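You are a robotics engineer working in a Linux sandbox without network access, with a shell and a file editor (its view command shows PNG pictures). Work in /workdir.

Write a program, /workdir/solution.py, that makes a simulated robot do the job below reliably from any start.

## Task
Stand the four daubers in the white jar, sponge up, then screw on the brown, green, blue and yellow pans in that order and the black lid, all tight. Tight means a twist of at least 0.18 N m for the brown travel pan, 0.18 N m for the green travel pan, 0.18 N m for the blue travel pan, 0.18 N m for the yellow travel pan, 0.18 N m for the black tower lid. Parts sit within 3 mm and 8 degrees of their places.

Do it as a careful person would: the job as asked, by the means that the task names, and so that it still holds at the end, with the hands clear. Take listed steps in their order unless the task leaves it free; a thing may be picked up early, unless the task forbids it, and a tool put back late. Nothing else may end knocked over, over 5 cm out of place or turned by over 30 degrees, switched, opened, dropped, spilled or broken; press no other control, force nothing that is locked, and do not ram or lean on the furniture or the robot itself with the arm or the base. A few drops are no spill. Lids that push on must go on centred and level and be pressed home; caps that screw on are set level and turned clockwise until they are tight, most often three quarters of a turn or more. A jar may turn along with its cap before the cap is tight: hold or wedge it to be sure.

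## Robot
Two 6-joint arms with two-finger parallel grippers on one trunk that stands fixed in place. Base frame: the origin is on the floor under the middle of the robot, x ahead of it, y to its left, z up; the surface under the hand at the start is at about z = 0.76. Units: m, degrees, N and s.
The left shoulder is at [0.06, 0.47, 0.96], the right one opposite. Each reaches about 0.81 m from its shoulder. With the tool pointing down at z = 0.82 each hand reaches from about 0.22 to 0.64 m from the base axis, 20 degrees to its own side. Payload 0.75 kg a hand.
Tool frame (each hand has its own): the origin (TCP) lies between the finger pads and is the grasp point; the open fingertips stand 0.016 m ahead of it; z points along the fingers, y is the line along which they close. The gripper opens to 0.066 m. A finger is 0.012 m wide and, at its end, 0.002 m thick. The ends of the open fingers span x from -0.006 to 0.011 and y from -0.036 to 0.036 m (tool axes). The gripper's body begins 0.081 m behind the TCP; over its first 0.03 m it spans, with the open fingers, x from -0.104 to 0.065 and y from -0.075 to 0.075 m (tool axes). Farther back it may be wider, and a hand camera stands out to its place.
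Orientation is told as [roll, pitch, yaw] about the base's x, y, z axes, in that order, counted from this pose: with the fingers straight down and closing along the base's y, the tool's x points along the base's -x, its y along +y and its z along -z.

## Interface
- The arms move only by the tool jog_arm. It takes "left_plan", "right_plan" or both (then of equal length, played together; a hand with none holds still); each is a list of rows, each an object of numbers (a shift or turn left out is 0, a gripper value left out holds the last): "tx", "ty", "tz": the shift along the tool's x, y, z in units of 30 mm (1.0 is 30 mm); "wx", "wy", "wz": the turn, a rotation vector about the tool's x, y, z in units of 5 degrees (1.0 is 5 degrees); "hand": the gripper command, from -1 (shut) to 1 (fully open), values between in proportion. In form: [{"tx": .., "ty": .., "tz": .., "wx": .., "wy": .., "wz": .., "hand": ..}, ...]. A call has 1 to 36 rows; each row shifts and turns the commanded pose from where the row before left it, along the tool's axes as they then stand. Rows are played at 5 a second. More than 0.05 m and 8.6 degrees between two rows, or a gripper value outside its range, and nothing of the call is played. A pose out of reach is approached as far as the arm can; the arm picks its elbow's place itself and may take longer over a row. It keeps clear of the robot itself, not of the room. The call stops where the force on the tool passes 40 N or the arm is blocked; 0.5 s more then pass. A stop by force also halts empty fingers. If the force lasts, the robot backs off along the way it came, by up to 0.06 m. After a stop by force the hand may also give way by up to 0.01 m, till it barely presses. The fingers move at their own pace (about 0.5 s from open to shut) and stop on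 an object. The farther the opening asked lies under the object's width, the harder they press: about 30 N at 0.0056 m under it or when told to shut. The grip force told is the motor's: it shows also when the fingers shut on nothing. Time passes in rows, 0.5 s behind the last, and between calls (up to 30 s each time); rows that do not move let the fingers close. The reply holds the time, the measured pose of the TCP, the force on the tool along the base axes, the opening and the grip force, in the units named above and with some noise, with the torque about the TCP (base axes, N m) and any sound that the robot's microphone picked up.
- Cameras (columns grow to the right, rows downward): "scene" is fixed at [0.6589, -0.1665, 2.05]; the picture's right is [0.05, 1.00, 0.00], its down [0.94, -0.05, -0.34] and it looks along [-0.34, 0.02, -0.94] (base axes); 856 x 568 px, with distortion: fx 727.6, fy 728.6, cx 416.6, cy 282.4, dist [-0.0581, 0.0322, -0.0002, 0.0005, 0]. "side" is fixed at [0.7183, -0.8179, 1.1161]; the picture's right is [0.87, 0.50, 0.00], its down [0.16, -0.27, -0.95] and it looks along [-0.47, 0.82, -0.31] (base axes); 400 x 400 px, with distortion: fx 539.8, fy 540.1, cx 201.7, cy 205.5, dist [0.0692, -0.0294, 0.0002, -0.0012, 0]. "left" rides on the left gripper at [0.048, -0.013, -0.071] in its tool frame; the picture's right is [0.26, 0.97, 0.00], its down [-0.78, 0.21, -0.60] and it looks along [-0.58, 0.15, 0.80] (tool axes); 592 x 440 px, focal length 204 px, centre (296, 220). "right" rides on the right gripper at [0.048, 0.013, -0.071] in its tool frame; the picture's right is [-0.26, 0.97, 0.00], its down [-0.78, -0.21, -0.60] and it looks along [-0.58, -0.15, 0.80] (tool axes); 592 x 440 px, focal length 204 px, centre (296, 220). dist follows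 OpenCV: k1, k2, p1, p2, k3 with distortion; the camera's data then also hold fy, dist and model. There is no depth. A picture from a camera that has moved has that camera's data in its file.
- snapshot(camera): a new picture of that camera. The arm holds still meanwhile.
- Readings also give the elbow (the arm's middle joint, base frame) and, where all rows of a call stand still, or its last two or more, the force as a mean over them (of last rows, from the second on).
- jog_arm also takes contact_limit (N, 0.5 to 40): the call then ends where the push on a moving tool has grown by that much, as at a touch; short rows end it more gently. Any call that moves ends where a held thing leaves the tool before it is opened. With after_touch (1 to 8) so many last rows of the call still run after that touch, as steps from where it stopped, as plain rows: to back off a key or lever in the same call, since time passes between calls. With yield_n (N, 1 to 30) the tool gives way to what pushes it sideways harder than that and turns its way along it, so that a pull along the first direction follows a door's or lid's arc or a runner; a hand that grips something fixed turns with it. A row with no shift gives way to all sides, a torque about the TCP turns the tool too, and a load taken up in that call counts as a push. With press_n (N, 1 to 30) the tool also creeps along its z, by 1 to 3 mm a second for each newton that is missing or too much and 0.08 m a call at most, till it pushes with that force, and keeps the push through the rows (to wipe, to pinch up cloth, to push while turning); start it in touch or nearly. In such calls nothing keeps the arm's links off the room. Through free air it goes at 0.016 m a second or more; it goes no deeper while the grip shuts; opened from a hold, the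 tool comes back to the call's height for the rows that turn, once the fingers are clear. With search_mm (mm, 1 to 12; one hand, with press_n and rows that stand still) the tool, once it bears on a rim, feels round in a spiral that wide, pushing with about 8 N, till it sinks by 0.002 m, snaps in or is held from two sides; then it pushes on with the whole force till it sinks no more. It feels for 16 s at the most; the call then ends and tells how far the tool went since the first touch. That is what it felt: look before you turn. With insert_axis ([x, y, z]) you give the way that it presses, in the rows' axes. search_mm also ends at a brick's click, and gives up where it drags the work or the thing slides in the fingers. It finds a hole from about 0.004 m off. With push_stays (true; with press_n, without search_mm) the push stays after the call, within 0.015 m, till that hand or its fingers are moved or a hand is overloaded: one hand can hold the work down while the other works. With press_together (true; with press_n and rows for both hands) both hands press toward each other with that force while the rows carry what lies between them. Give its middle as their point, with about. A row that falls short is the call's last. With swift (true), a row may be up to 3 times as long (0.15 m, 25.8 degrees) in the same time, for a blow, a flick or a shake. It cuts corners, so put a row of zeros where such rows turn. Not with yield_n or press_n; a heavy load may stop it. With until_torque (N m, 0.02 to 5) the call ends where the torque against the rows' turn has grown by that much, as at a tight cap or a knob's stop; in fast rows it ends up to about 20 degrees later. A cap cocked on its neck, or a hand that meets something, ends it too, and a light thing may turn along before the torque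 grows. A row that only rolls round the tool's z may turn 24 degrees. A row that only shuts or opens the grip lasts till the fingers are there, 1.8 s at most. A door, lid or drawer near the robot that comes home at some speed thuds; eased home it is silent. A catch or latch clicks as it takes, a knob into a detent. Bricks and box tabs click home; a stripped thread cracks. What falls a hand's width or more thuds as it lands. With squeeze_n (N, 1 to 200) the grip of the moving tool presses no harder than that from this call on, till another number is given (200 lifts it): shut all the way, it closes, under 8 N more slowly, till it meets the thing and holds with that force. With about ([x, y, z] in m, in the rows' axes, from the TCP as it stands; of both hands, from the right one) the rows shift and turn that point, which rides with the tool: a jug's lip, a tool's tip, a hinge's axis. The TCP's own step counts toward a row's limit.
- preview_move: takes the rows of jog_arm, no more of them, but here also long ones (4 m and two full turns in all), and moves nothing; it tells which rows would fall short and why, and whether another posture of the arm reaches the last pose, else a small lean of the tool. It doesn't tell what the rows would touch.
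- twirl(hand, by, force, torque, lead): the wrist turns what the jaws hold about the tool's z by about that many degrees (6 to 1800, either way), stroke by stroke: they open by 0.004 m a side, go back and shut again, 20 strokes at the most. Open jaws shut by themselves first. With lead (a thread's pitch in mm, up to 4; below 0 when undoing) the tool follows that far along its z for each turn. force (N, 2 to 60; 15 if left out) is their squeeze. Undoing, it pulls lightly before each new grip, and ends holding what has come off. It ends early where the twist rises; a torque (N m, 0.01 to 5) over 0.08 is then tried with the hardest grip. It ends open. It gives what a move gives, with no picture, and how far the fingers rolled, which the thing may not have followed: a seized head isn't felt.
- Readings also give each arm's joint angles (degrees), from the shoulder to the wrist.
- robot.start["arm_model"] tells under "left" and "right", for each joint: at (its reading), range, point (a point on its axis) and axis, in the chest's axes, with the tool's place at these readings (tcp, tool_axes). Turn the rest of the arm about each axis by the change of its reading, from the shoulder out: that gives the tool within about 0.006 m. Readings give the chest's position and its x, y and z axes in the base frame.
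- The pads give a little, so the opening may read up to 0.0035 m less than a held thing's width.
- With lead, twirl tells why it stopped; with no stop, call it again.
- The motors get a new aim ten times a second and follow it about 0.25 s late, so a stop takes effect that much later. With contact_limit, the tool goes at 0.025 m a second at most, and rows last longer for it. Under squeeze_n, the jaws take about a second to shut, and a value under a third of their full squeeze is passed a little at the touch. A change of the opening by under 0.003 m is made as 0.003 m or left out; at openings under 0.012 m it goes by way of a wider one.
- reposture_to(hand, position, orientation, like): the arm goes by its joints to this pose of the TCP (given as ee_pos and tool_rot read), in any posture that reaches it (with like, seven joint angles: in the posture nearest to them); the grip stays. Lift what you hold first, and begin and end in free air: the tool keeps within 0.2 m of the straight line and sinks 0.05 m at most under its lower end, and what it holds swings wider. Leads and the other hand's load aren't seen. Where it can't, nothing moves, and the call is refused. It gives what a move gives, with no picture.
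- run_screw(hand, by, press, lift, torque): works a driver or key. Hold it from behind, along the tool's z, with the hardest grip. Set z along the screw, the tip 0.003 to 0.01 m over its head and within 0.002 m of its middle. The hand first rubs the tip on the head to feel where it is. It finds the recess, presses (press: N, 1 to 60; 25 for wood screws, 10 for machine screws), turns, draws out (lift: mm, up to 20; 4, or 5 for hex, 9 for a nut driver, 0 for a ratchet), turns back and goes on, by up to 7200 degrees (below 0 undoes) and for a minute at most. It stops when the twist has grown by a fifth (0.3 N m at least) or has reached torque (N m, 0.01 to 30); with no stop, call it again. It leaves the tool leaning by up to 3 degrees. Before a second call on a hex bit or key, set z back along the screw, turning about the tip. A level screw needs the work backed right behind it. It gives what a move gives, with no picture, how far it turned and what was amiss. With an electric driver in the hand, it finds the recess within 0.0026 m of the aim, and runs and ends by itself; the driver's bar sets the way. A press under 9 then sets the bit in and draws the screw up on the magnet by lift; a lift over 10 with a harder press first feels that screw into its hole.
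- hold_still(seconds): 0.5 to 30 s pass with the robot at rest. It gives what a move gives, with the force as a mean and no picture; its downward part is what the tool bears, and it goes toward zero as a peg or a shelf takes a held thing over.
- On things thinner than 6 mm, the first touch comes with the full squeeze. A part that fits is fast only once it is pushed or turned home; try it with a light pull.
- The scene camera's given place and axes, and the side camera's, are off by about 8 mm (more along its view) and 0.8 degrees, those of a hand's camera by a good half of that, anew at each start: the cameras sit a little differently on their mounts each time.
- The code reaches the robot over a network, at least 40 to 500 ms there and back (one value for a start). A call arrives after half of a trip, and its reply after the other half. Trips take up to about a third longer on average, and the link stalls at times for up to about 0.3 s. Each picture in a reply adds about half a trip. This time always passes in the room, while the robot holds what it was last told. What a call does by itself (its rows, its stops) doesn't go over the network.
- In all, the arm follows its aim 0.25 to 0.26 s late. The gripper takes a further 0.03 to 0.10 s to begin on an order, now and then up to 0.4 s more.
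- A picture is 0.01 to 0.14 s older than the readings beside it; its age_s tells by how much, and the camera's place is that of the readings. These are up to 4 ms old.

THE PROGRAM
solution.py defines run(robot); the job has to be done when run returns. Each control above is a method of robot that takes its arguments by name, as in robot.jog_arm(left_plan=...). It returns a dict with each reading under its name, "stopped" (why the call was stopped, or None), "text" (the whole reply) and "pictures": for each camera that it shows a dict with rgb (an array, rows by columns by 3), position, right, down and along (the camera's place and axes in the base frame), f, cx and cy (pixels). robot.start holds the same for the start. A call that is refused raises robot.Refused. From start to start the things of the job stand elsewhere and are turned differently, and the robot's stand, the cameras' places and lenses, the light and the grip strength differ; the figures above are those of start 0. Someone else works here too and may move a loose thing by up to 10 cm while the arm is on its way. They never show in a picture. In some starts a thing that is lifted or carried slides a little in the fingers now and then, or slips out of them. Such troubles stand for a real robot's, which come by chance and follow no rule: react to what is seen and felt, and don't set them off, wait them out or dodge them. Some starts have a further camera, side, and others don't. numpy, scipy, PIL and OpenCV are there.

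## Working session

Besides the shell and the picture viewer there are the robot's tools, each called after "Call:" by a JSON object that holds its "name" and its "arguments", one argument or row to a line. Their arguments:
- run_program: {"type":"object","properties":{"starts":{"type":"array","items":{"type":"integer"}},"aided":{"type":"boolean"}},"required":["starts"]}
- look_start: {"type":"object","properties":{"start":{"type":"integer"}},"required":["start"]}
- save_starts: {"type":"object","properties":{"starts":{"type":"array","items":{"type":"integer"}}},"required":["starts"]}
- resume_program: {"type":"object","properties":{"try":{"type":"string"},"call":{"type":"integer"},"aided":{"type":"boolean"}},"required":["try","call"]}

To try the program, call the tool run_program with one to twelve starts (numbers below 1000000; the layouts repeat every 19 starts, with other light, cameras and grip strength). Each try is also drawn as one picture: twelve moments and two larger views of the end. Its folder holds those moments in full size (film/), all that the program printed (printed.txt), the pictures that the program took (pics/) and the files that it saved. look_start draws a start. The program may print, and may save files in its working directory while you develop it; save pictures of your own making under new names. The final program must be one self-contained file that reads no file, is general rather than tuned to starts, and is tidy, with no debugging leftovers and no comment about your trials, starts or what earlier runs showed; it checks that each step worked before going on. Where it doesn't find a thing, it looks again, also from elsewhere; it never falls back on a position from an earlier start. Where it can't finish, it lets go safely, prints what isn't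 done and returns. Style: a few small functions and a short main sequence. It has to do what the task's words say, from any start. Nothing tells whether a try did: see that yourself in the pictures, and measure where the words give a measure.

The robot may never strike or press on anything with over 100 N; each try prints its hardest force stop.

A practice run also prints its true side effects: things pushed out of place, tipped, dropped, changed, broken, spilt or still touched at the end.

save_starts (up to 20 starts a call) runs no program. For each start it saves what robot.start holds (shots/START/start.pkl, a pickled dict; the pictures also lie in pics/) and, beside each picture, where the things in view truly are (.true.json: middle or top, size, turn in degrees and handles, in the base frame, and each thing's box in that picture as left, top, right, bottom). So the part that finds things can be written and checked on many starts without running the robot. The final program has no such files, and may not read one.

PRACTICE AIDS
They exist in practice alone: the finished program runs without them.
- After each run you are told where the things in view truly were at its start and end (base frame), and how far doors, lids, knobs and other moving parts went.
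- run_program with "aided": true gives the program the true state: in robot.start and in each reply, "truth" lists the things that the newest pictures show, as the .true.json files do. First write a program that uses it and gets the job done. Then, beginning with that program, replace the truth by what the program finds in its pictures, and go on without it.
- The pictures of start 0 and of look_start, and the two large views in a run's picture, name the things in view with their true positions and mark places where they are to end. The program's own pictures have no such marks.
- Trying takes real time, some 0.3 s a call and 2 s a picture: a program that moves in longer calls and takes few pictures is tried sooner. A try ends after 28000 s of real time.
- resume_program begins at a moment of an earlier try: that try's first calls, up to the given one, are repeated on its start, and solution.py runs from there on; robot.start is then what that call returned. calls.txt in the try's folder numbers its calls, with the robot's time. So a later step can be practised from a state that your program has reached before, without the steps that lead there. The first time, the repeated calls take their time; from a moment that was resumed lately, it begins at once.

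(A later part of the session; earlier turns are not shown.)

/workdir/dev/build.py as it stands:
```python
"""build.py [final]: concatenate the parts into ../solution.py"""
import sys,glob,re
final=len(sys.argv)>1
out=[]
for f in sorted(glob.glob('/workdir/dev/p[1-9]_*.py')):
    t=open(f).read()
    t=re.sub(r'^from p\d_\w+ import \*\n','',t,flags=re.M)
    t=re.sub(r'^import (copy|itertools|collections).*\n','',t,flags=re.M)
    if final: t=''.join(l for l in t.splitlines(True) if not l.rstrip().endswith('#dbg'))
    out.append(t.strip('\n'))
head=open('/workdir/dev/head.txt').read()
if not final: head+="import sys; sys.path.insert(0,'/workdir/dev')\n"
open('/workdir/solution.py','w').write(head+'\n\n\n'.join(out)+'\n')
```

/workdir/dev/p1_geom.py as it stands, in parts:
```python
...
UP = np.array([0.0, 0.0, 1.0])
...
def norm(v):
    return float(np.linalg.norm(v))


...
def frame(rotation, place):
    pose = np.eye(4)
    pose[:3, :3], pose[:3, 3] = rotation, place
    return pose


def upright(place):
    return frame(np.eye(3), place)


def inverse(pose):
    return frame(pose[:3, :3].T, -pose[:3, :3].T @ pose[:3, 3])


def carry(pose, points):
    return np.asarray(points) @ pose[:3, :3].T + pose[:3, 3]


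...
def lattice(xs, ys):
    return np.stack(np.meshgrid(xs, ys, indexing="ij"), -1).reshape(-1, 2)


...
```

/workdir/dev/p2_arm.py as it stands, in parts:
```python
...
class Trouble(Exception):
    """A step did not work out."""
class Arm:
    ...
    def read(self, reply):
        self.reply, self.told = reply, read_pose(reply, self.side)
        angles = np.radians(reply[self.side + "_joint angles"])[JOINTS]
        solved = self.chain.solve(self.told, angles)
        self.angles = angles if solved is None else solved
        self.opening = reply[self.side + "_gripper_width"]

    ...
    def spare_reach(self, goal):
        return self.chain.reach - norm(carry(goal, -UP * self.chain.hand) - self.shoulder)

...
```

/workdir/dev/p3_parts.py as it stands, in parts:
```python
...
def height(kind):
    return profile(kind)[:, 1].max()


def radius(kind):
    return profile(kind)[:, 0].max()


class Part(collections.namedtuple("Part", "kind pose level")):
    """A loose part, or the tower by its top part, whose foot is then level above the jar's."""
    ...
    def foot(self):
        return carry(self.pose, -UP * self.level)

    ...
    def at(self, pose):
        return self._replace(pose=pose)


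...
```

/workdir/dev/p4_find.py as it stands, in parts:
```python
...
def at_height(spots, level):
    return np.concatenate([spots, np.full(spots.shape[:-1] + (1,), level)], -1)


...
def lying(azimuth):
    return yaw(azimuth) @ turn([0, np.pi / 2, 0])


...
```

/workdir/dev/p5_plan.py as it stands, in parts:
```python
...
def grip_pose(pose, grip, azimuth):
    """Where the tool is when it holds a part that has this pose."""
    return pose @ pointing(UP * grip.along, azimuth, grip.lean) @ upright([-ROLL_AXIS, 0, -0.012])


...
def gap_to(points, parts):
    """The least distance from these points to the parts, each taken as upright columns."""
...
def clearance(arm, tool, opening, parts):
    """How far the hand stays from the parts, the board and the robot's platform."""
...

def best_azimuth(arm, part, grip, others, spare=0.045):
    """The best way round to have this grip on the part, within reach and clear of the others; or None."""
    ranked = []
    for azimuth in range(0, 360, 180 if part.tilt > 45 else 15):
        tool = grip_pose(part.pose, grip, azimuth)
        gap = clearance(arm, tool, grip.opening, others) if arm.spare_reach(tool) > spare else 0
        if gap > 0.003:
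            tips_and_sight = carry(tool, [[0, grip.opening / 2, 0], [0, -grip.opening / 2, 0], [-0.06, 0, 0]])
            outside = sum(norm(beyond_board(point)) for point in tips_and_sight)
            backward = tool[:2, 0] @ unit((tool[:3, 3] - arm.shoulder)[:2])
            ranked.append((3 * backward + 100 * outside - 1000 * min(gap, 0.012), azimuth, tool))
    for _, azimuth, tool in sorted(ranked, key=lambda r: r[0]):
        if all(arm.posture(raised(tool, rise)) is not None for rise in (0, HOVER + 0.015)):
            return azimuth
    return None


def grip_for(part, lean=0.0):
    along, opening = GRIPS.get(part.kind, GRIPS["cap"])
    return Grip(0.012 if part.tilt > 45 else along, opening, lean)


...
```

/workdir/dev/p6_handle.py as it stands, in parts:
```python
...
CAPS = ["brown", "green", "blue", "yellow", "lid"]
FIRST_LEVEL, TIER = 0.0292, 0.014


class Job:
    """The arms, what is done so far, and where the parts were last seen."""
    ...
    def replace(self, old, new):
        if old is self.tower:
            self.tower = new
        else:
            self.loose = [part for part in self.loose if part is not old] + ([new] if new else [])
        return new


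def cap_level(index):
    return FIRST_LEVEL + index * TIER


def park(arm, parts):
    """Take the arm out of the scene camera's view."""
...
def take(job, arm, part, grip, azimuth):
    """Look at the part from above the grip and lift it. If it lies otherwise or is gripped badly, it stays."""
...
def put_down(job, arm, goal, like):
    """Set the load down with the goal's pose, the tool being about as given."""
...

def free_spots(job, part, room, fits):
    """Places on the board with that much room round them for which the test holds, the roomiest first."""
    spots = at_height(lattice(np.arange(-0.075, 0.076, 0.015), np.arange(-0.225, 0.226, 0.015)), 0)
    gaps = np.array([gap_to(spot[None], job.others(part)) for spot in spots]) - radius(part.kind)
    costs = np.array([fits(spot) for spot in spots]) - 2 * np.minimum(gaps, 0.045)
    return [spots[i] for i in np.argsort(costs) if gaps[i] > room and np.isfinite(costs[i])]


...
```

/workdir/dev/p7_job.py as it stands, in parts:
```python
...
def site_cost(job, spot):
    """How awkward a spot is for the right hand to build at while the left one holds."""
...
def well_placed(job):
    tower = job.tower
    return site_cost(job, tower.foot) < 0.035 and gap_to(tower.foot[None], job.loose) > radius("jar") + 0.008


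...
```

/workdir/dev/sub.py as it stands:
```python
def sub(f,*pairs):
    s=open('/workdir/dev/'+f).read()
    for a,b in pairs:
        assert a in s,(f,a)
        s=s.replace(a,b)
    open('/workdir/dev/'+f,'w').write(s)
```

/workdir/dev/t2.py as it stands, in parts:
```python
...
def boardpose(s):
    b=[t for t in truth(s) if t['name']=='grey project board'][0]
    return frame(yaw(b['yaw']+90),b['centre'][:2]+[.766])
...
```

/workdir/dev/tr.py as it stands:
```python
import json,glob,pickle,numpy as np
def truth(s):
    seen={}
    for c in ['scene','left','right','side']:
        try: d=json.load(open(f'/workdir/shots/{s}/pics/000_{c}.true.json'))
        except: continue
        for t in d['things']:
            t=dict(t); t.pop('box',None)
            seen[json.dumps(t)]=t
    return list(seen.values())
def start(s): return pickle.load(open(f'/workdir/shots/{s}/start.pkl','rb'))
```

```bash
cd /workdir/dev; cat p7_job.py; cat t36.py
```

```text
from p6_handle import *

# ---------------------------------------------------------------- a place to build the tower

HOLD_HEIGHT, HOLD_LEVEL = 0.012, 0.092


def holder_azimuth(job, spot):
    return heading(job.left, spot) - 30


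def holder_pose(job, place, back):
    """The left hand reaching from the side for the jar's axis at this place, or so far back from there."""
    return pointing(place, holder_azimuth(job, place), 85) @ upright([-ROLL_AXIS, 0, -0.007 - back])


def site_cost(job, spot):
    """How awkward a spot is for the right hand to build at while the left one holds."""
    cost = builder_cost(job, spot)
    if not np.isfinite(cost) or (np.abs(spot[:2]) > BOARD_HALF - 0.032).any():
        return np.inf
    spare = job.left.spare_reach(holder_pose(job, at_height(spot[:2], HOLD_LEVEL), 0))
    return cost + max(0.09 - spare, 0) if spare > 0.06 else np.inf


def well_placed(job):
    tower = job.tower
    return site_cost(job, tower.foot) < 0.035 and gap_to(tower.foot[None], job.loose) > radius("jar") + 0.008


def place_tower(job):
    here = job.tower.foot
    spots = free_spots(job, job.tower, 0.012, lambda spot: 3 * site_cost(job, spot) + 0.1 * norm(spot - here))
    move_part(job, job.tower, [spot for spot in spots if site_cost(job, spot) < 0.027])


def view_tower(job, azimuth):
    """Find the tower anew, with the right hand's camera straight above it."""
    arm = job.right
    for _ in range(3):
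        before = job.tower
        travel(arm, pointing(before.top + yaw(azimuth)[:, 0] * 0.045 + UP * 0.062, azimuth), job.others())
        view = look_with_load(arm) if arm.load else arm.look()
        job.tower = seen_again(view, before)
        if norm(job.tower.foot - before.foot) < 0.012:
            return view
        if not well_placed(job):
            break
    raise Trouble("the jar has been moved")


# ---------------------------------------------------------------- the daubers

JAR_FLOOR, DIVIDER_TOP, SLOT_RADIUS = 0.0048, 0.0256, 0.0134


def empty_slots(job):
    """The directions from the jar's middle to its empty compartments."""
    view = view_tower(job, heading(job.right, job.tower.foot))
    angle, clear = divider_angle(view, job.tower.pose)
    if clear < 0.1:
        raise Trouble("the jar's compartments cannot be made out")
    ways = [yaw(angle + 45 + 90 * i)[:, 0] for i in range(4)]
    patch = at_height(lattice(*[np.linspace(-0.003, 0.003, 5)] * 2), JAR_FLOOR + height("dauber"))
    rim = np.array([yaw(degrees)[:, 0] for degrees in range(0, 360, 10)]) * 0.0232 + UP * height("jar")

    def brightness(points):
        return np.median(view.sample(view.project(carry(job.tower.pose, points)))[:, 1])

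    say("   slots", angle, "%.2f" % clear, [int(100 * brightness(patch + SLOT_RADIUS * way) / brightness(rim)) for way in ways])  #dbg
    empty = [way for way in ways if brightness(patch + SLOT_RADIUS * way) < 0.45 * brightness(rim)]
    job.daubers_in = 4 - len(empty)
    return empty


def stand_dauber(job):
    arm = job.right
    fetch(job, "dauber")
    like = pointing(job.tower.foot, heading(arm, job.tower.foot))
    empty = empty_slots(job)
    if not empty:
        raise Trouble("the jar is full")
    way = min(empty, key=lambda way: way @ like[:3, 0])

    def tool(out, level):
        return tool_for(arm, upright(job.tower.foot + out * way + UP * level), like)

    for _ in range(4):
        arm.move(tool(SLOT_RADIUS - 0.002, 0.041), 0.0015, 0.012)
        look_with_load(arm)
        arm.move(tool(SLOT_RADIUS - 0.0015, 0.034), 0.0015, 0.012)
        arm.move(tool(SLOT_RADIUS, DIVIDER_TOP + 0.003), 0.0008, 0.012)
        lower(arm, tool(SLOT_RADIUS, height("jar") + 0.001 - (arm.load.pose[2, 3] - 0.016)))
        say("   in", (carry(arm.pose, arm.load.foot) - job.tower.foot - SLOT_RADIUS * way) * 1000)  #dbg
        look_with_load(arm)
        if carry(arm.pose, arm.load.foot)[2] < DIVIDER_TOP - 0.0018:
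            break
        arm.move(raised(arm.pose, 0.025), 0.004, 0.012)
        view_tower(job, heading(arm, job.tower.foot))
    else:
        raise Trouble("a dauber does not go into the jar")
    arm.release = 0.021
    let_go(arm)
    if len(empty_slots(job)) >= len(empty):
        raise Trouble("a dauber is not in the jar")


# ---------------------------------------------------------------- the pans and the lid

PRESS, RUN_DOWN, TIGHT = 4, 270, 0.5


def twist(arm, degrees, **options):
    """Turn the load clockwise about its own axis; gives the torque that this takes at the end."""
    count = int(np.ceil(abs(degrees) / 7))
    arm.jog([{"wz": degrees / count / 5}] * count + [{}, {}], about=[*arm.load.pose[:2, 3].tolist(), 0], **options)
    return arm.reply["right_moment"][2]


def above_seat(job):
    """How far the held cap is above its place on the tower."""
    return carry(job.right.pose, job.right.load.foot)[2] - cap_level(job.caps_on)


def set_cap(job):
    """Set the next cap level on the tower's neck and run it down its thread."""
    arm = job.right
    fetch(job, CAPS[job.caps_on])
    for _ in range(4):
        azimuth = heading(arm, job.tower.foot) + 155
        view_tower(job, azimuth)
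        seat = upright(job.tower.foot + UP * cap_level(job.caps_on))
        like = pointing(seat[:3, 3], azimuth)
        arm.move(raised(tool_for(arm, seat, like), 0.017), 0.002, 0.02)
        look_with_load(arm)
        arm.move(raised(tool_for(arm, seat, like), 0.009), 0.0009, 0.012)
        lower(arm, raised(tool_for(arm, seat, like), 0.002))
        say("   lowered", (arm.pose @ arm.load.pose - seat)[:3, 3] * 1000)  #dbg
        arm.jog([{}] * 8, press_n=PRESS, push_stays=True)
        say("   pressed", (arm.pose @ arm.load.pose - seat)[:3, 3] * 1000, sh(arm.pose @ arm.load.pose), arm.reply["stopped"])  #dbg
        if -0.002 < above_seat(job) < 0.003:
            break
        arm.move(raised(arm.pose, 0.02), 0.004, 0.012)
    else:
        raise Trouble("the %s does not go onto the neck" % arm.load.kind)
    twist(arm, RUN_DOWN, press_n=PRESS, push_stays=True)
    look_with_load(arm)
    say("   run down", (arm.pose @ arm.load.pose - seat)[:3, 3] * 1000, sh(arm.pose @ arm.load.pose))  #dbg
    arm.load, job.tower = arm.load._replace(level=cap_level(job.caps_on)), None
    job.caps_on += 1
    return at_height(seat[:2, 3], 0)


def turn_against_holder(job):
    """With the jar in the left hand's grip, turn the top cap for one stroke; tells whether it became tight."""
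    arm, holder = job.right, job.left
    holder.grip(0, squeeze_n=200)
    if not holds(holder, "jar"):
        raise Trouble("the left hand missed the jar")
    turned, stiff, torque = 0, 0, 0.0
    while torque < TIGHT and stiff < 22 and turned < 52:
        step = 5 if torque < 0.2 else 3 if torque < 0.3 else 1.25
        turned, torque = turned + step, twist(arm, step)
        stiff += step * (torque > 0.33)
        print(" %g:%.2f/%.2f" % (turned, torque, arm.reply["left_moment"][2]), end="")  #dbg
    say("")  #dbg
    holder.grip(0.066)
    return (torque >= TIGHT or stiff >= 22) and holds(arm, arm.load.kind)


def tighten(job, spot):
    """Lift the tower by its top cap, have the left hand hold the jar, turn the cap tight and set the tower back."""
    arm, holder = job.right, job.left
    standing = arm.load.at(upright(spot + UP * arm.load.level))
    like = grip_pose(standing.pose, grip_for(standing), holder_azimuth(job, spot) + 40)
    travel(holder, holder_pose(job, spot + UP * HOLD_LEVEL, 0.13), job.others())
    holder.look()
    arm.move(raised(arm.pose, 0.02), 0.008, 0.012)
    tight = False
    try:
        for _ in range(8):
            arm.move(raised(tool_for(arm, standing.pose, like), HOLD_LEVEL - HOLD_HEIGHT), 0.003)
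            look_with_load(arm)
            place = carry(arm.pose @ arm.load.pose, UP * (HOLD_HEIGHT - arm.load.level))
            if norm(holder.pose[:3, 3] - place) > 0.05:
                holder.move(holder_pose(job, place, 0.05), 0.003)
                holder.look()
            holder.move(holder_pose(job, place, 0), 0.002, 0.012)
            tight = turn_against_holder(job)
            if tight:
                break
    finally:
        if holder.opening < 0.06:
            holder.grip(0.066)
        holder.move(holder.pose @ upright([0, 0, -0.12]))
    put_down(job, arm, standing, grip_pose(standing.pose, grip_for(standing), holder_azimuth(job, spot) + 20))
    if not tight:
        raise Trouble("the %s does not get tight" % standing.kind)
    view = view_tower(job, holder_azimuth(job, spot) + 20)
    pose, quality = fit_part(job.tower.kind, view, job.tower.pose, FREE)
    say("   tower", sh(pose), "level", job.tower.level * 1000, "q %.2f" % quality)  #dbg
    if abs(pose[2, 3] - job.tower.level) > 0.003 or job.tower.at(pose).tilt > 7:
        raise Trouble("the %s does not sit flush" % standing.kind)
    job.caps_tight = job.caps_on


def retake_cap(job):
    """Take the tower by a top cap that is on but not yet tight."""
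    azimuth = upright_grip(job, job.tower)
    if azimuth is None:
        raise Trouble("the tower cannot be gripped")
    tower = take(job, job.right, job.tower, grip_for(job.tower), azimuth)
    if not job.right.load:
        raise Trouble("the tower has been moved")
    return tower.foot


# ---------------------------------------------------------------- the job

def recover(job):
    """Put down what a hand still holds, and let go."""
    for arm in (job.left, job.right):
        load = arm.load
        try:
            if load and holds(arm, load.kind):
                here = carry(arm.pose, load.foot)
                spots = free_spots(job, load, 0.015, lambda spot: norm(spot - here))
                for spot in spots:
                    goal = load.at(upright(spot + UP * load.level))
                    like = tool_for(arm, goal.pose, arm.pose)
                    if arm.posture(like) is not None and clearance(arm, like, arm.release, job.others()) > 0.003:
                        put_down(job, arm, goal, like)
                        break
        except Trouble as trouble:
            print("While putting down:", trouble)
        if arm.load or arm.opening < 0.06:
            try:
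                let_go(arm)
            except Trouble as trouble:
                print("While letting go:", trouble)


def next_step(job):
    if not well_placed(job):
        place_tower(job)
    elif job.daubers_in < 4:
        stand_dauber(job)
    else:
        tighten(job, set_cap(job) if job.caps_on == job.caps_tight else retake_cap(job))


def run(robot):
    from logrobot import Log; robot = Log(robot)  #dbg
    job, troubles = Job(robot), 0
    for _ in range(60):
        try:
            if job.scene_pose is None:
                get_ready(job)
            survey(job)
            if job.caps_tight == len(CAPS):
                print("The daubers are in the jar, and the pans and the lid are on and tight.")
                say("DONE troubles", troubles, "calls", robot.n)  #dbg
                return
            say("== step", job.daubers_in, job.caps_on, job.caps_tight, "call", robot.n, "pic", robot.pics)  #dbg
            next_step(job)
        except Trouble as trouble:
            print("Trouble:", trouble)
            say("   at call", robot.n, "pic", robot.pics)  #dbg
            recover(job)
            troubles += 1
            if troubles > 15:
                break
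            if troubles > 4: break  #dbg
    print("Not done: %d daubers are not in the jar; not on and tight: %s."
          % (4 - job.daubers_in, ", ".join(CAPS[job.caps_tight:])))
"""offline plan check on true layouts"""
from p7_job import *; import pickle,json,time,t2
from tr import *
class R: pass
def kindof(n): return next((k for k in ('jar','lid','dauber','brown','green','blue','yellow') if k in n and ('travel' in n or 'dauber' in n or 'tower' in n)),None)
def mkjob(s):
    r=R(); r.start=pickle.load(open(f'/workdir/shots/{s}/start.pkl','rb')); job=Job(r); B=t2.boardpose(s)
    job.left.base=job.right.base=inverse(B); parts=[]
    for t in truth(s):
        k=kindof(t['name'])
        if not k: continue
        c=carry(inverse(B),t['centre'])
        R_=lying(t['yaw']) if t['tilt']>45 else np.eye(3)
        parts.append(Part(k,frame(R_,c-R_[:,2]*height(k)/2),0.))
    job.tower=next(p for p in parts if p.kind=='jar'); job.loose=[p for p in parts if p is not job.tower]; return job
def fake_move(job,part,spots):
    arm,grip,az,goal,tool=plan_move(job,part,spots); job.replace(part,goal)
    print(' [%s %s lean %d -> %s R%.2f]'%(part.kind[:3],arm.side[0],grip.lean,(goal.foot[:2]*1e3).astype(int),norm((goal.foot-job.right.shoulder)[:2])),end=''); return goal
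import p6_handle,p7_job
p6_handle.move_part=p7_job.move_part=fake_move
def fake_take(job,arm,part,grip,az): job.replace(part,None); arm.load=part; return part
p6_handle.take=fake_take; p6_handle.park=lambda *a:None
if __name__=='__main__':
  for s in range(19):
    job=mkjob(s); t0=time.time(); print(s,len(job.loose),'R%.2f'%norm((job.tower.foot-job.right.shoulder)[:2]),end='')
    try:
        for i in range(3):
            if not well_placed(job): place_tower(job)
        for k in ['dauber']*4+CAPS:
            if not any(p.kind==k for p in job.loose): continue
            fetch(job,k); job.right.load=None
            if k!='dauber': l=cap_level(CAPS.index(k)); job.tower=Part(k,upright(job.tower.foot+UP*l),l)
    except Trouble as e: print(' TROUBLE',e,end='')
    print(' %.0fs'%(time.time()-t0))
```

```bash
cd /workdir/dev; cat p3_parts.py p4_find.py; cat head.txt; cat t37.py; cat show.py; cat dbg.py
```

```text
from p2_arm import *
import collections

# ---------------------------------------------------------------- the parts
# Each is a turned shape with its foot at the origin: corners of its profile (radius and height in mm), and for
# each face between two corners how strongly it stands out from the board in the part's own tone.

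PAN = [(0, 0, 0), (26.5, 0, 0), (27.1, 2.3, 1), (27.1, 12.4, 0), (27, 13.5, 0), (24.2, 13.5, 0), (24.2, 18.55, 0),
       (22.05, 18.55, 1), (0, 18.55, 0)]
SPONGE = [(7.25, 18.9, 1), (7.25, 24.2, 1), (4.6, 28, 1), (0, 28, 0)]
PROFILES = {
    "jar": [(0, 0, 1), (27.05, 1.2, 1), (27.05, 28.7, 1), (24.2, 28.7, 1), (24.2, 34, 1), (22.2, 34, 0.6),
            (22.2, 4.8, -1), (0, 4.8, 0)],
    "lid": [(0, 0, -1), (26.9, 0.1, -1), (26.9, 12.3, -1), (25.6, 13.7, -1), (0, 13.7, 0)],
    "dauber": [(0, 0, -1), (7, 0.5, -1), (7, 18.9, 1)] + SPONGE,
    "sponge": [(0, 0, 0), (7, 0.5, 0), (7, 18.9, 1)] + SPONGE,
    "brown": PAN, "green": PAN, "blue": PAN, "yellow": PAN}
TONES = {"jar": [1, 0, 0], "lid": [0.2, 0.6, 0.2], "dauber": [0, 1, 0], "brown": [1, -0.5, -0.5],
         "green": [-0.4, 1, -0.6], "blue": [-0.8, 0, 0.8], "yellow": [0.5, 0.5, -1], "sponge": [1, 1, -2]}

# How far a fit may turn (about x, y, z) and shift a part from the pose that it starts with.
RESTING = np.array([0.005, 0.005, 0.1, 0.02, 0.02, 0.0002])
HELD = np.array([0.03, 0.03, 0.03, 0.003, 0.003, 0.0005])
FREE = np.array([0.1, 0.1, 0.1, 0.02, 0.02, 0.005])


def profile(kind):
    return np.array(PROFILES[kind], float) * [0.001, 0.001, 1]


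def height(kind):
    return profile(kind)[:, 1].max()


def radius(kind):
    return profile(kind)[:, 0].max()


class Part(collections.namedtuple("Part", "kind pose level")):
    """A loose part, or the tower by its top part, whose foot is then level above the jar's."""

    @property
    def foot(self):
        return carry(self.pose, -UP * self.level)

    @property
    def top(self):
        return carry(self.pose, UP * height(self.kind))

    @property
    def tilt(self):
        return np.degrees(np.arccos(min(self.pose[2, 2], 1)))

    def at(self, pose):
        return self._replace(pose=pose)


def first_face(kind, eye, rays):
    """Distance along each ray (in the part's frame) to the first face it meets, and that face's level; else 0."""
    corners = profile(kind)
    (r0, z0, level), (r1, z1, _) = corners[:-1].T, corners[1:].T
    z1 = np.where(z1 == z0, z1 + 1e-6, z1)
    slope, rays = (r1 - r0) / (z1 - z0), rays[..., None, :]
    start, rate = r0 + slope * (eye[2] - z0), slope * rays[..., 2]
    a, b = (rays[..., :2] ** 2).sum(-1) - rate ** 2, rays[..., :2] @ eye[:2] - start * rate
    square = b ** 2 - a * (eye[:2] @ eye[:2] - start ** 2)
    hits = (-b + np.array([1, -1]).reshape((2,) + (1,) * b.ndim) * np.sqrt(np.maximum(square, 0))) / a
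    share = (eye[2] + hits * rays[..., 2] - z0) / (z1 - z0)
    hits = np.where((square > 0) & (share >= 0) & (share <= 1), hits, np.inf).min(0)
    return hits.min(-1), np.where(np.isfinite(hits.min(-1)), level[hits.argmin(-1)], 0)


def outline(kind, view, pose):
    """Points of the part (in its frame) that show as an edge, and there the way in the picture to the higher tone."""
    corners, eye = profile(kind), carry(inverse(pose), view.pose[:3, 3])
    angles = np.linspace(0, 2 * np.pi, 72 if radius(kind) > 0.01 else 28, endpoint=False)
    around = np.stack([np.cos(angles), np.sin(angles), 0 * angles], 1)
    points = [r * around + z * UP for r, z, _ in corners[1:-1]]
    along = [np.cross(UP, around)] * len(points)
    for (r0, z0, _), (r1, z1, _) in zip(corners, corners[1:]):
        if r0 == r1 and z1 - z0 > 0.004 and norm(eye[:2]) > r0:
            heights = np.arange(z0 + 0.001, z1, 0.002)[:, None]
            for angle in np.arctan2(eye[1], eye[0]) + np.array([1, -1]) * np.arccos(r0 / norm(eye[:2])):
                points.append(r0 * np.array([np.cos(angle), np.sin(angle), 0]) + heights * UP)
                along.append(UP + 0 * heights)
    points, along = np.vstack(points), np.vstack(along)
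    pixels = view.project(carry(pose, points))
    normals = unit(view.project(carry(pose, points + along * 1e-4)) - pixels)[:, ::-1] * [1, -1]
    rays = view.rays(pixels + np.array([0.1, -0.1, 1.5, -1.5])[:, None, None] * normals)
    _, levels = first_face(kind, eye, rays @ (pose[:3, :3].T @ view.pose[:3, :3]).T)
    step, wide = levels[0] - levels[1], levels[2] - levels[3]
    distance, _ = first_face(kind, eye, points - eye)
    keep = (np.abs(step) > 0.3) & (step * wide > 0) & (distance > 0.995)
    return points[keep], (normals * np.sign(step)[:, None])[keep]


def tone(view, kind):
    """The picture in the part's own tone. A sponge is often shaded, so it goes by its hue alone."""
    rgb = 100 * np.log(cv2.GaussianBlur(view.rgb, (0, 0), 0.7).clip(0) + 25) if kind == "sponge" else view.rgb
    return cv2.GaussianBlur(rgb @ np.float32(TONES[kind]), (0, 0), 0.7)


def fit_part(kind, view, pose, doubt, reaches=(6, 4, 2.5, 2)):
    """Fit the part's tilt and place to its edges. Gives the pose and the share of its edges that were found."""
    image, change = tone(view, kind), np.zeros(6)
    for reach in reaches:
        points, normals = outline(kind, view, nudged(pose, change))
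        pixels = view.project(carry(nudged(pose, change), points))
        shown = view.shows(pixels)
        if shown.sum() < 12:
            return pose, 0.0
        points, normals = points[shown], normals[shown]
        found, slope = find_edges(view, image, pixels[shown], normals, reach)

        def misses(x):
            return ((view.project(carry(nudged(pose, x), points)) - found) * normals).sum(1)

        clear = np.minimum(1, slope / 3)
        for width in (reach / 2, reach / 4):
            weight = clear / np.sqrt(1 + (misses(change) / width) ** 2)
            change, _ = gauss_newton(lambda x: np.r_[weight * misses(x), x / doubt], change, 1)
    close = max(0.8, 0.0007 * view.f / norm((view.pose - pose)[:3, 3]))
    return nudged(pose, change), float(np.mean(clear * (np.abs(misses(change)) < close)))


def divider_angle(view, jar, level=0.0256):
    """The turn, in degrees about the jar's axis, of the bright cross that divides it, and how clearly it shows."""
    angles = np.radians(np.arange(0, 360, 1.0))
    spokes = np.stack([np.cos(angles), np.sin(angles), 0 * angles], 1)[:, None]
    points = spokes * np.linspace(0.005, 0.019, 12)[:, None] + level * UP
    beside = np.cross(UP, spokes) * 0.0022
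    on, one, other = view.sample(view.project(carry(jar, [points, points + beside, points - beside])), tone(view, "jar"))
    ridge = np.clip(np.log((on + 10) / (np.maximum(one, other) + 10)), -0.2, 0.5).reshape(4, 90, -1).mean((0, 2))
    return float(ridge.argmax()), float(ridge.max())
from p3_parts import *

# ---------------------------------------------------------------- finding the parts
# Colours are told against the board's grey: log brightness, log red over green and log blue over green.

COLOURS = {"jar": (0.3, 0.045, -0.045), "dauber": (0.43, 0.08, -0.14), "lid": (-0.8, 0.045, 0.01),
           "brown": (-0.3, 0.34, -0.33), "green": (-0.32, -0.38, -0.68), "blue": (0.05, -0.44, 0.34),
           "yellow": (-0.08, 0.22, -1.1), "body": (-0.9, 0.04, 0.02)}
SPREADS = {"jar": (0.15, 0.05, 0.05), "dauber": (0.25, 0.05, 0.05), "lid": (0.25, 0.08, 0.08),
           "body": (0.25, 0.1, 0.1)}
RINGS = {"jar": (21.5, 25.5, 31, 37), "dauber": (0, 5.5, 9.5, 13), "lid": (0, 25, 31, 38)}
AREA, CELL = np.array([0.21, 0.38]), 0.0015


def at_height(spots, level):
    return np.concatenate([spots, np.full(spots.shape[:-1] + (1,), level)], -1)


def likeness(view, kind):
    """For each pixel, from 0 to 1, how much it has the part's colour."""
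    pixels = view.project(at_height(lattice(np.arange(-0.1, 0.1, 0.007), np.arange(-0.25, 0.25, 0.007)), 0))
    board = view.sample(pixels[view.shows(pixels)] if view.shows(pixels).sum() > 20 else pixels)
    grey = np.median(board[board.mean(1) >= np.percentile(board.mean(1), 35)], 0)
    ratio = np.log((cv2.GaussianBlur(view.rgb, (0, 0), 0.8).clip(0) + 8) / (grey + 8))
    colour = np.stack([ratio.mean(2), ratio[..., 0] - ratio[..., 1], ratio[..., 2] - ratio[..., 1]], 2)
    off = (colour - COLOURS[kind]) / SPREADS.get(kind, (0.35, 0.1, 0.13))
    return np.float32(np.exp(-(off ** 2).sum(2) / 2) * view.free)


def spot_tops(view, kind, level, count):
    """The likeliest places of the part's top at this height, each with a score."""
    xs, ys = (np.arange(-half, half, CELL) for half in AREA)
    spots = at_height(lattice(xs, ys), level).reshape(len(xs), len(ys), 3)
    pixels = view.project(spots)
    image = view.sample(pixels, likeness(view, kind)) * np.float32(view.shows(pixels))
    out = np.hypot(*np.mgrid[-26:27, -26:27]) * CELL * 1000
    a, b, c, d = RINGS.get(kind, (0, 20, 25, 32))
    inner, outer = (out >= a) & (out <= b), (out >= c) & (out <= d)
    score = cv2.filter2D(image, -1, np.float32(inner / inner.sum() - outer / outer.sum()))
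    peaks = (score == cv2.dilate(score, np.ones((int(b / 1.5) * 2 + 1,) * 2))) & (score > 0.15)
    return sorted(zip(score[peaks], spots[peaks]), key=lambda peak: -peak[0])[:count]


def beyond_board(place):
    return place[:2] - np.clip(place[:2], -BOARD_HALF, BOARD_HALF)


def ground(place):
    return -BOARD_THICK if beyond_board(place).any() else 0.0


def lying(azimuth):
    return yaw(azimuth) @ turn([0, np.pi / 2, 0])


def lying_azimuth(view, sponge):
    """The way in which a lying dauber with this sponge points, going by its dark body."""
    body = at_height(lattice(np.linspace(-0.021, -0.007, 8), np.linspace(-0.005, 0.005, 5)), 0)
    points = np.array([sponge + body @ yaw(azimuth).T for azimuth in range(0, 360, 5)])
    return 5 * view.sample(view.project(points), likeness(view, "body")).sum(1).argmax()


def resting_poses(kind, view, top, level):
    """The ways in which the part, so high on a tower, can rest with its top on the line of sight to this point."""
    pixel, reach = view.project(top), 0.0235 if kind == "dauber" else height(kind)

    def under(rotation, foot):
        on_top = view.on_plane(pixel, foot + rotation[2, 2] * (level + reach))
        return frame(rotation, on_top - rotation[:, 2] * reach)

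    place = under(np.eye(3), 0)[:3, 3]
    gaps = np.abs(place[:2]) - BOARD_HALF
    gap, outward = gaps.max(), np.eye(3)[gaps.argmax()] * np.sign(place[gaps.argmax()])
    poses = [under(np.eye(3), foot) for foot, fits in ((0, gap < 0.006), (-BOARD_THICK, gap > radius(kind) - 0.007))
             if fits]
    if kind == "dauber":
        foot = ground(place) + radius(kind)
        poses.append(under(lying(lying_azimuth(view, view.on_plane(pixel, foot))), foot))
    elif -0.006 < gap < 0.035:
        tilt = np.arctan2(BOARD_THICK, radius(kind) + max(gap - 0.18 * (level + reach), 0))
        poses.append(under(turn(np.cross(UP, outward) * tilt), radius(kind) * np.sin(tilt) - BOARD_THICK))
    return poses


def lettered(view, lid):
    """Whether the lid's white lettering shows on it."""
    spots = lattice(*[np.arange(-0.024, 0.024, 0.001)] * 2)
    out = np.hypot(*spots.T)
    grey = view.sample(view.project(carry(lid, at_height(spots, height("lid"))))).mean(1)
    return np.percentile(grey[out < 0.016], 92) > 1.3 * np.percentile(grey[(out > 0.02) & (out < 0.024)], 85)


def find_parts(kind, view, level=0.0):
    """The parts of this kind that rest in the view, likeliest first."""
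    found = []
    for score, top in spot_tops(view, kind, height(kind) + level, 8):
        fits = [fit_part(kind, view, pose, RESTING, (5, 3, 2)) for pose in resting_poses(kind, view, top, level)]
        pose, quality = max(fits, key=lambda fit: fit[1])
        sure = score * quality > (0.12 if kind in ("jar", "lid") else 0.25) and quality > 0.4
        if sure and (kind != "lid" or lettered(view, pose)):
            found.append((score * quality, Part(kind, pose, level)))
    return [part for _, part in sorted(found, key=lambda f: -f[0])]
"""Stand four daubers in a jar, then screw four pans and a lid onto it, all tight.

The right hand builds. The left hand holds the jar while a cap is tightened, and hands over what lies out of the
right one's reach. The grid on the board tells where each camera truly is.
"""
import collections
import copy
import itertools

from t36 import *
job=mkjob(6); p=[p for p in job.loose if p.tilt>45][0]; B=inverse(job.right.base)
print(carry(B,p.foot),carry(B,p.top),p.foot*1e3,[ (o.kind,int(1e3*norm(o.foot-p.foot))) for o in job.others(p) if norm(o.foot-p.foot)<.12])
for arm in (job.right,job.left):
  for lean in (45,-45,60,-60,90,-90,120,-120,135,-135):
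    out=[]
    for az in range(0,360,10):
        t=grip_pose(p.pose,Grip(.012,.026,lean),az)
        if t[2,2]<-.5 and abs(t[2,1])<.55: out.append((az,int(1e3*clearance(arm,t,.026,job.others(p))),int(1e3*arm.spare_reach(t)),int(arm.posture(t) is not None)))
    if any(o[3] for o in out): print(arm.side,lean,out)
for s in (8,9,13):
    job=mkjob(s); here=job.tower.foot
    spots=free_spots(job, job.tower, 0.012, lambda spot: 3 * site_cost(job, spot) + 0.1 * norm(spot - here))
    print(s,here*1e3,carry(inverse(job.right.base),here)*1e3,[(x[:2]*1e3).round().tolist()+[round(site_cost(job,x),3)] for x in spots][:8],[best_azimuth(job.left,job.tower,grip_for(job.tower,l),job.loose,.025) for l in (0,12,24,36)])
"""show.py run idx[:zoom] ... : pictures of a run by look number, flipped upright"""
import sys; from p7_job import *; from logrobot import readlog; from util import *
def looks(run):
    L=readlog('/workdir/runs/'+run); out={}; n=0
    for name,kw,r in L:
        if name=='snapshot':
            n+=1; v=View(r['pictures'][kw['camera']]); v.truth=r.get('truth'); v.cam=kw['camera']; out[n]=v
        if name=='note' and 'mount' in kw:
            a=Arm.__new__(Arm); a.side=kw['side']; a.mount=kw['mount']; a.opening=kw['opening']
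            class X(Arm): pose=kw['tool']
            a.__class__=X; a.place_view(v); v.pose=kw['pose']; v.tool=kw['tool']; v.opening=kw['opening']; v.mount=kw['mount']
    return out
def crop(v,c,half,size=480,marks=()):
    m=v.project(c); s=half*v.f/norm(v.pose[:3,3]-c); k=size/2/s
    M=np.array([[k,0,size/2-k*m[0]],[0,k,size/2-k*m[1]]])
    im=np.clip(cv2.warpAffine(v.rgb,M,(size,size),flags=cv2.INTER_CUBIC)*1.3,0,255).astype(np.uint8)
    for P in marks:
        for p in v.project(P)@M[:,:2].T+M[:,2]: cv2.circle(im,tuple(np.round(p).astype(int)),1,(255,0,0),-1)
    return im
if __name__=='__main__':
    V=looks(sys.argv[1]); ims=[]
    for a in sys.argv[2:]:
        n,*z=a.split(':'); v=V[int(n)]
        im=crop(v,carry(v.tool,[0,0,float(z[1]) if len(z)>1 else .03]),float(z[0])) if z else cv2.resize(np.clip(v.rgb*1.2,0,255).astype('u1'),(480,480))
        cv2.putText(im,a,(3,14),0,.5,(255,255,0)); ims.append(im)
    save('/tmp/a.png',montage(ims,min(3,len(ims))))
import numpy as np
np.set_printoptions(suppress=True,linewidth=220,precision=1)
def say(*a): print(*a,flush=True)
def sh(p): return '%s tilt %s'%(p[:3,3]*1e3,np.degrees(p[:2,2]))
```

```bash
cd /workdir/dev; python build.py; time python t36.py
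```

```text
0 9 R0.46 [dau l lean 0 -> [-15 179] R0.56] [dau l lean 24 -> [ 30 119] R0.54] 1s
1 9 R0.49 [dau r lean 12 -> [-60  29] R0.49] [dau r lean 36 -> [  30 -105] R0.45] [gre l lean 0 -> [-75  89] R0.53] [yel l lean 24 -> [-75  44] R0.50] 1s
2 9 R0.55 [jar r lean 12 -> [   0 -105] R0.47] [dau r lean 24 -> [  30 -195] R0.43] [dau l lean 0 -> [-30   0] R0.54] [gre l lean 0 -> [-60 -15] R0.52] [yel l lean 0 -> [-30   0] R0.54] 2s
3 9 R0.49 [dau l lean 45 -> [ -75 -105] R0.42] [dau l lean 24 -> [-75  29] R0.53] [gre l lean 0 -> [-75  59] R0.56] [yel l lean 12 -> [-75  59] R0.56] 1s
4 9 R0.47 [dau l lean 12 -> [ 30 119] R0.56] [dau l lean 12 -> [ 30 119] R0.56] [dau l lean 12 -> [ 30 119] R0.56] [yel l lean 0 -> [-30 134] R0.53] 1s
5 9 R0.47 [dau l lean 0 -> [-75  74] R0.55] [dau r lean 90 -> [  30 -195] R0.41] [dau r lean 90 -> [  30 -195] R0.41] [dau r lean 90 -> [  30 -195] R0.41] [dau r lean 90 -> [  30 -195] R0.41] [dau r lean 90 -> [  30 -195] R0.41] [dau r lean 90 -> [  30 -195] R0.41] [dau r lean 90 -> [  30 -195] R0.41] [dau r lean 90 -> [  30 -195] R0.41] TROUBLE the dauber could not be taken 2s
6 9 R0.50 TROUBLE there is no way to move the dauber 0s
7 9 R0.71 [jar l lean 12 -> [-75  59] R0.51] [dau l lean 24 -> [-15  44] R0.53] [yel l lean 36 -> [15 44] R0.55] 2s
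8 9 R0.69 TROUBLE there is no way to move the jar 1s
9 9 R0.67 TROUBLE there is no way to move the jar 0s
10 9 R0.58 [jar r lean 24 -> [-60 -15] R0.48] [dau l lean 12 -> [-60  59] R0.55] [gre l lean 0 -> [-60  74] R0.56] [yel l lean 24 -> [30 14] R0.56] 2s
11 9 R0.52 [jar r lean 0 -> [-75 -75] R0.48] [dau l lean 12 -> [-75  14] R0.56] [dau l lean 12 -> [-75  14] R0.56] [gre r lean 36 -> [  30 -120] R0.52] [yel l lean 12 -> [-75  14] R0.56] 2s
12 9 R0.70 [jar l lean 12 -> [-60   0] R0.48] [dau l lean 12 -> [ 0 44] R0.55] [gre l lean 12 -> [15 44] R0.56] [lid l lean 24 -> [45 14] R0.55] 2s
13 9 R0.67 TROUBLE there is no way to move the jar 1s
14 9 R0.68 [jar l lean 36 -> [-45 -30] R0.49] [dau r lean 45 -> [ 15 -90] R0.49] [dau r lean 45 -> [-75  44] R0.54] [dau l lean 24 -> [-75  44] R0.54] [gre l lean 12 -> [-75  59] R0.55] [yel l lean 12 -> [-75  59] R0.55] [lid r lean 24 -> [  30 -105] R0.49] 2s
15 9 R0.52 [jar r lean 0 -> [-45 -60] R0.41] [yel l lean 0 -> [-45  89] R0.53] 1s
16 9 R0.67 [jar l lean 36 -> [-75 -90] R0.43] [dau l lean 0 -> [-75  59] R0.55] [gre l lean 0 -> [-75  59] R0.55] [yel l lean 12 -> [-75  59] R0.55] 2s
17 9 R0.56 [jar r lean 12 -> [ 15 -60] R0.49] [dau l lean 0 -> [-45  14] R0.53] [gre l lean 0 -> [-30  29] R0.55] [yel l lean 0 -> [-30  29] R0.55] 1s
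18 9 R0.75 [jar l lean 36 -> [  45 -105] R0.47] [dau l lean 0 -> [-30  29] R0.53] [dau l lean 0 -> [-30  29] R0.53] [gre l lean 0 -> [-60  14] R0.50] [yel l lean 0 -> [-60  14] R0.50] 2s
real	0m27.058s
user	0m27.150s
sys	0m0.064s
```

```bash
cd /workdir/dev; cat > e1.py <<'EOF'
from sub import sub
sub('p5_plan.py',('''    for azimuth in range(0, 360, 180 if part.tilt > 45 else 15):
        tool = grip_pose(part.pose, grip, azimuth)
        gap = clearance(arm, tool, grip.opening, others) if arm.spare_reach(tool) > spare else 0
        if gap > 0.003:
''','''    for azimuth in range(0, 360, 15):
        tool = grip_pose(part.pose, grip, azimuth)
        if tool[2, 2] > -0.5 or abs(tool[2, 1]) > 0.3 or arm.spare_reach(tool) < spare:
            continue
        gap = clearance(arm, tool, grip.opening, others)
        if gap > 0.003:
'''),('''ranked.append((3 * backward + 100 * outside - 1000 * min(gap, 0.012), azimuth, tool))''',
'''ranked.append((3 * backward + 100 * outside + 30 * abs(tool[2, 1]) - 1000 * min(gap, 0.012), azimuth, tool))'''),
('''def best_azimuth(arm, part, grip, others, spare=0.045):''','''def best_azimuth(arm, part, grip, others, spare):'''))
s=open('p6_handle.py').read()
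i=s.index('def free_spots')
s=s[:i]+'''def free_spots(job, part, cost):
    """The spots on the board with room for the part and a finite cost, the cheapest and roomiest first."""
    spots = at_height(lattice(np.arange(-0.075, 0.076, 0.015), np.arange(-0.225, 0.226, 0.015)), 0)
    gaps = np.array([gap_to(spot[None], job.others(part)) for spot in spots]) - radius(part.kind)
    costs = np.array([cost(spot) + 0.2 * norm(spot - part.foot) for spot in spots]) - 2 * np.minimum(gaps, 0.045)
    return [spots[i] for i in np.argsort(costs) if gaps[i] > 0.012 and np.isfinite(costs[i])]


def builder_cost(job, spot):
    """How awkward a spot is for the right hand to work at from straight above."""
    away, ahead = norm((spot - job.right.shoulder)[:2]), carry(inverse(job.right.base), spot)[0]
    return np.inf if away > 0.57 or ahead < 0.27 else 3 * (max(away - 0.49, 0) + max(0.31 - ahead, 0))


def upright_grip(job, part, others):
    """The azimuth at which the right hand can take the part along its axis, or None."""
    return None if part.tilt > 45 else best_azimuth(job.right, part, grip_for(part), others, 0.045)


def can_go_on(job, part, others):
    """Whether the right hand can take the part along its axis, or stand it up if it lies."""
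    if part.tilt < 45:
        return upright_grip(job, part, others) is not None
    return any(best_azimuth(job.right, part, grip_for(part, lean), others, 0.075) is not None for lean in (45, -45))


def plan_move(job, part, cost):
    """A way to bring the part to a free spot, or None. A lying part is stood up, or else laid down elsewhere."""
    others, spots = job.others(part), free_spots(job, part, cost)
    groups = [(45, -45), (90, -90)] if part.tilt > 45 else [(0, 12, 24, 36)]
    for leans, spare in itertools.product(groups, (0.075, 0.025)):
        for lean, arm in itertools.product(leans, (job.right, job.left)):
            grip, flat = grip_for(part, lean), abs(lean) == 90
            azimuth = best_azimuth(arm, part, grip, others, spare)
            rests = [lying(degrees) for degrees in range(0, 360, 45)] if flat else [np.eye(3)]
            for spot, rest in itertools.product(spots, rests) if azimuth is not None else ():
                goal = part.at(frame(rest, spot + UP * (radius(part.kind) if flat else part.level)))
                there = best_azimuth(arm, goal, grip, others, spare)
                if there is not None and can_go_on(job, goal, others):
                    return Move(arm, part, grip, azimuth, goal, grip_pose(goal.pose, grip, there))
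    return None


def plan_room(job, part, cost):
    """A way to clear away a loose part that keeps this one from being moved, or None."""
    nearest = sorted(job.others(part), key=lambda other: norm(other.foot - part.foot))
    for count in (1, 2):
        for gone in itertools.combinations([other for other in nearest if other is not job.tower], count):
            cleared = copy.copy(job)
            for other in gone:
                cleared.replace(other, None)
            later = plan_move(cleared, part, cost)
            move = later and plan_move(job, gone[0], lambda spot: builder_cost(job, spot) if min(
                norm(spot - part.foot), norm(spot - later.goal.foot)) > 0.075 else np.inf)
            if move:
                return move
    return None


def move_part(job, part, cost):
    """Bring the part to a cheap spot, or else move what is in the way; gives the part as it is then."""
    move = plan_move(job, part, cost) or plan_room(job, part, cost)
    if move is None:
        raise Trouble("there is no way to move the %s" % part.kind)
    say("move", move.part.kind, move.arm.side, move.grip, move.azimuth, "to", move.goal.foot * 1000)  #dbg
    park(job.left if move.arm is job.right else job.right, job.others())
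    moved = take(job, move.arm, move.part, move.grip, move.azimuth)
    if move.arm.load:
        put_down(job, move.arm, move.goal, move.tool)
        moved = move.goal
    return moved if move.part is part else part


def fetch(job, kind):
    """Get a part of this kind into the right hand, held along its axis."""
    parts = [part for part in job.loose if part.kind == kind]
    if not parts:
        raise Trouble("no loose %s was found" % kind)
    part = min(parts, key=lambda p: (upright_grip(job, p, job.others(p)) is None, norm(p.foot - job.tower.foot)))
    for _ in range(8):
        azimuth = upright_grip(job, part, job.others(part))
        if azimuth is None:
            part = move_part(job, part, lambda spot: builder_cost(job, spot))
        else:
            park(job.left, job.others())
            part = take(job, job.right, part, grip_for(part), azimuth)
            if job.right.load:
                return
    raise Trouble("the %s could not be taken" % kind)
'''
s=s.replace('''FIRST_LEVEL, TIER = 0.0292, 0.014
''','''FIRST_LEVEL, TIER = 0.0292, 0.014
Move = collections.namedtuple("Move", "arm part grip azimuth goal tool")
''')
open('p6_handle.py','w').write(s)
sub('p7_job.py',('''    return cost + max(0.09 - spare, 0) if spare > 0.06 else np.inf
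''','''    cost += 3 * max(0.09 - spare, 0)
    return cost if cost < limit else np.inf
'''),('def site_cost(job, spot):','def site_cost(job, spot, limit):'),
('''    return site_cost(job, tower.foot) < 0.035 and gap_to''','''    return np.isfinite(site_cost(job, tower.foot, 0.105)) and gap_to'''),
('''def place_tower(job):
    here = job.tower.foot
    spots = free_spots(job, job.tower, 0.012, lambda spot: 3 * site_cost(job, spot) + 0.1 * norm(spot - here))
    move_part(job, job.tower, [spot for spot in spots if site_cost(job, spot) < 0.027])


''',''),
('''        place_tower(job)
''','''        move_part(job, job.tower, lambda spot: site_cost(job, spot, 0.08))
'''),
('''upright_grip(job, job.tower)''','''upright_grip(job, job.tower, job.loose)'''),
('''                here = carry(arm.pose, load.foot)
                spots = free_spots(job, load, 0.015, lambda spot: norm(spot - here))
                for spot in spots:
''','''                for spot in free_spots(job, load.at(arm.pose @ load.pose), lambda spot: 0):
'''))
EOF
python e1.py
cat > t36.py <<'EOF'
"""offline plan check on true layouts"""
from p7_job import *; import pickle,json,time,t2,sys
from tr import *
class R: pass
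def kindof(n): return next((k for k in ('jar','lid','dauber','brown','green','blue','yellow') if k in n and ('travel' in n or 'dauber' in n or 'tower' in n)),None)
def mkjob(s):
    r=R(); r.start=pickle.load(open(f'/workdir/shots/{s}/start.pkl','rb')); job=Job(r); B=t2.boardpose(s)
    job.left.base=job.right.base=inverse(B); parts=[]
    for t in truth(s):
        k=kindof(t['name'])
        if not k: continue
        c=carry(inverse(B),t['centre'])
        R_=lying(t['yaw']) if t['tilt']>45 else np.eye(3)
        parts.append(Part(k,frame(R_,c-R_[:,2]*height(k)/2),0.))
    job.tower=next(p for p in parts if p.kind=='jar'); job.loose=[p for p in parts if p is not job.tower]; return job
import p6_handle,p7_job
def fake_take(job,arm,part,grip,az): job.replace(part,None); arm.load=part; arm.g=grip; return part
def fake_put(job,arm,goal,like):
    if job.tower is None: job.tower=goal
    else: job.loose.append(goal)
    arm.load=None
    print(' [%s %s%d %s R%.2f]'%(goal.kind[:3],arm.side[0],arm.g.lean,(goal.foot[:2]*1e3).astype(int),norm((goal.foot-job.right.shoulder)[:2])),end='')
p6_handle.take=fake_take; p6_handle.park=lambda *a:None; p6_handle.put_down=fake_put; p6_handle.say=lambda *a:None
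def play(job):
    t0=time.time()
    try:
        for i in range(5):
            if not well_placed(job): move_part(job, job.tower, lambda spot: site_cost(job, spot, 0.08))
        if not well_placed(job): raise Trouble('not placed')
        for k in ['dauber']*4+CAPS:
            if not any(p.kind==k for p in job.loose): continue
            fetch(job,k); job.right.load=None
            if k!='dauber': l=cap_level(CAPS.index(k)); job.tower=Part(k,upright(job.tower.foot+UP*l),l)
    except Trouble as e: print(' TROUBLE',e,end='')
    print(' %.0fs'%(time.time()-t0),flush=True)
if __name__=='__main__':
  for s in map(int,sys.argv[1:]) if sys.argv[1:] else range(19):
    job=mkjob(s); print(s,len(job.loose),'R%.2f'%norm((job.tower.foot-job.right.shoulder)[:2]),end=''); play(job)
EOF
python t36.py
```

```text
0 9 R0.46 [dau l0 [-30 164] R0.54] [dau l24 [ 15 104] R0.52] 1s
1 9 R0.49 [dau r12 [-60  29] R0.49] [dau r36 [  30 -105] R0.45] [gre l0 [-75  89] R0.53] [yel l24 [-75  29] R0.48] 1s
2 9 R0.55 [jar r12 [-45 -60] R0.48] [dau r24 [  15 -120] R0.47] [dau l0 [-30   0] R0.54] [gre l0 [-30  14] R0.56] [yel l0 [-30  14] R0.56] 2s
3 9 R0.49 [dau l45 [ -75 -105] R0.42] [dau l24 [-75   0] R0.51] [gre l0 [-75  44] R0.55] [yel l12 [-75  29] R0.53] 2s
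4 9 R0.47 [dau l12 [  0 104] R0.53] [dau l12 [  0 104] R0.53] [dau l12 [  0 104] R0.53] [yel l0 [-30 134] R0.53] 2s
5 9 R0.47 [dau l0 [-75  74] R0.55] [dau r90 [  30 -195] R0.41] [dau r45 [  30 -195] R0.41] [gre r12 [ -60 -105] R0.40] [yel l0 [-75  74] R0.55] 2s
6 9 R0.50 TROUBLE there is no way to move the dauber 14s
7 9 R0.71 [jar l12 [-75  59] R0.51] [dau l12 [-30  89] R0.56] [yel l36 [15 44] R0.55] 2s
8 9 R0.69 [gre r0 [  45 -225] R0.45] [jar l24 [-75 -45] R0.49] [dau r24 [  15 -150] R0.47] [dau r36 [  15 -150] R0.47] [dau l36 [-30 -75] R0.49] [yel l12 [-75  29] R0.56] 5s
9 9 R0.67 [dau r0 [ -60 -180] R0.43] [jar l36 [-75 -75] R0.49] [dau r24 [  15 -180] R0.48] [dau l12 [-75   0] R0.56] [yel l12 [-75   0] R0.56] 3s
10 9 R0.58 [jar r24 [-60 -15] R0.48] [dau l12 [-75  29] R0.51] [gre l0 [-60  59] R0.55] [yel l24 [30 14] R0.56] 2s
11 9 R0.52 [jar r0 [-75 -75] R0.48] [dau l12 [-75  14] R0.56] [dau l12 [-75  14] R0.56] [gre r36 [  30 -165] R0.49] [yel l12 [-75  14] R0.56] 2s
12 9 R0.70 [jar l12 [-60   0] R0.48] [dau l12 [-15  29] R0.53] [gre l12 [ 0 44] R0.55] [lid l24 [45 14] R0.55] 2s
13 9 R0.67 [yel r12 [ -75 -105] R0.39] [jar l36 [-75  59] R0.51] [dau r36 [ 15 -60] R0.49] [gre l36 [30 29] R0.55] [lid r24 [ 15 -60] R0.49] 5s
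14 9 R0.68 [jar l36 [-45 -30] R0.49] [dau r45 [ 15 -90] R0.49] [dau r45 [ 15 -90] R0.49] [dau l24 [-75  14] R0.51] [gre l12 [-75  29] R0.52] [yel l12 [-75  29] R0.52] [lid r24 [  30 -105] R0.49] 3s
15 9 R0.52 [jar r0 [-45 -60] R0.41] [yel l0 [-45  89] R0.53] 1s
16 9 R0.67 [jar l36 [-75 -90] R0.43] [dau l0 [-75  44] R0.54] [gre l0 [-75  59] R0.55] [yel l12 [-75  59] R0.55] 2s
17 9 R0.56 [jar r12 [ 15 -60] R0.49] [dau l0 [-45  14] R0.53] [gre l0 [-60   0] R0.51] [yel l0 [-60   0] R0.51] 2s
18 9 R0.75 [jar l36 [  45 -105] R0.47] [dau l0 [-30  29] R0.53] [dau l0 [-30  29] R0.53] [gre l0 [-60  14] R0.50] [yel l0 [-60  14] R0.50] 2s
```

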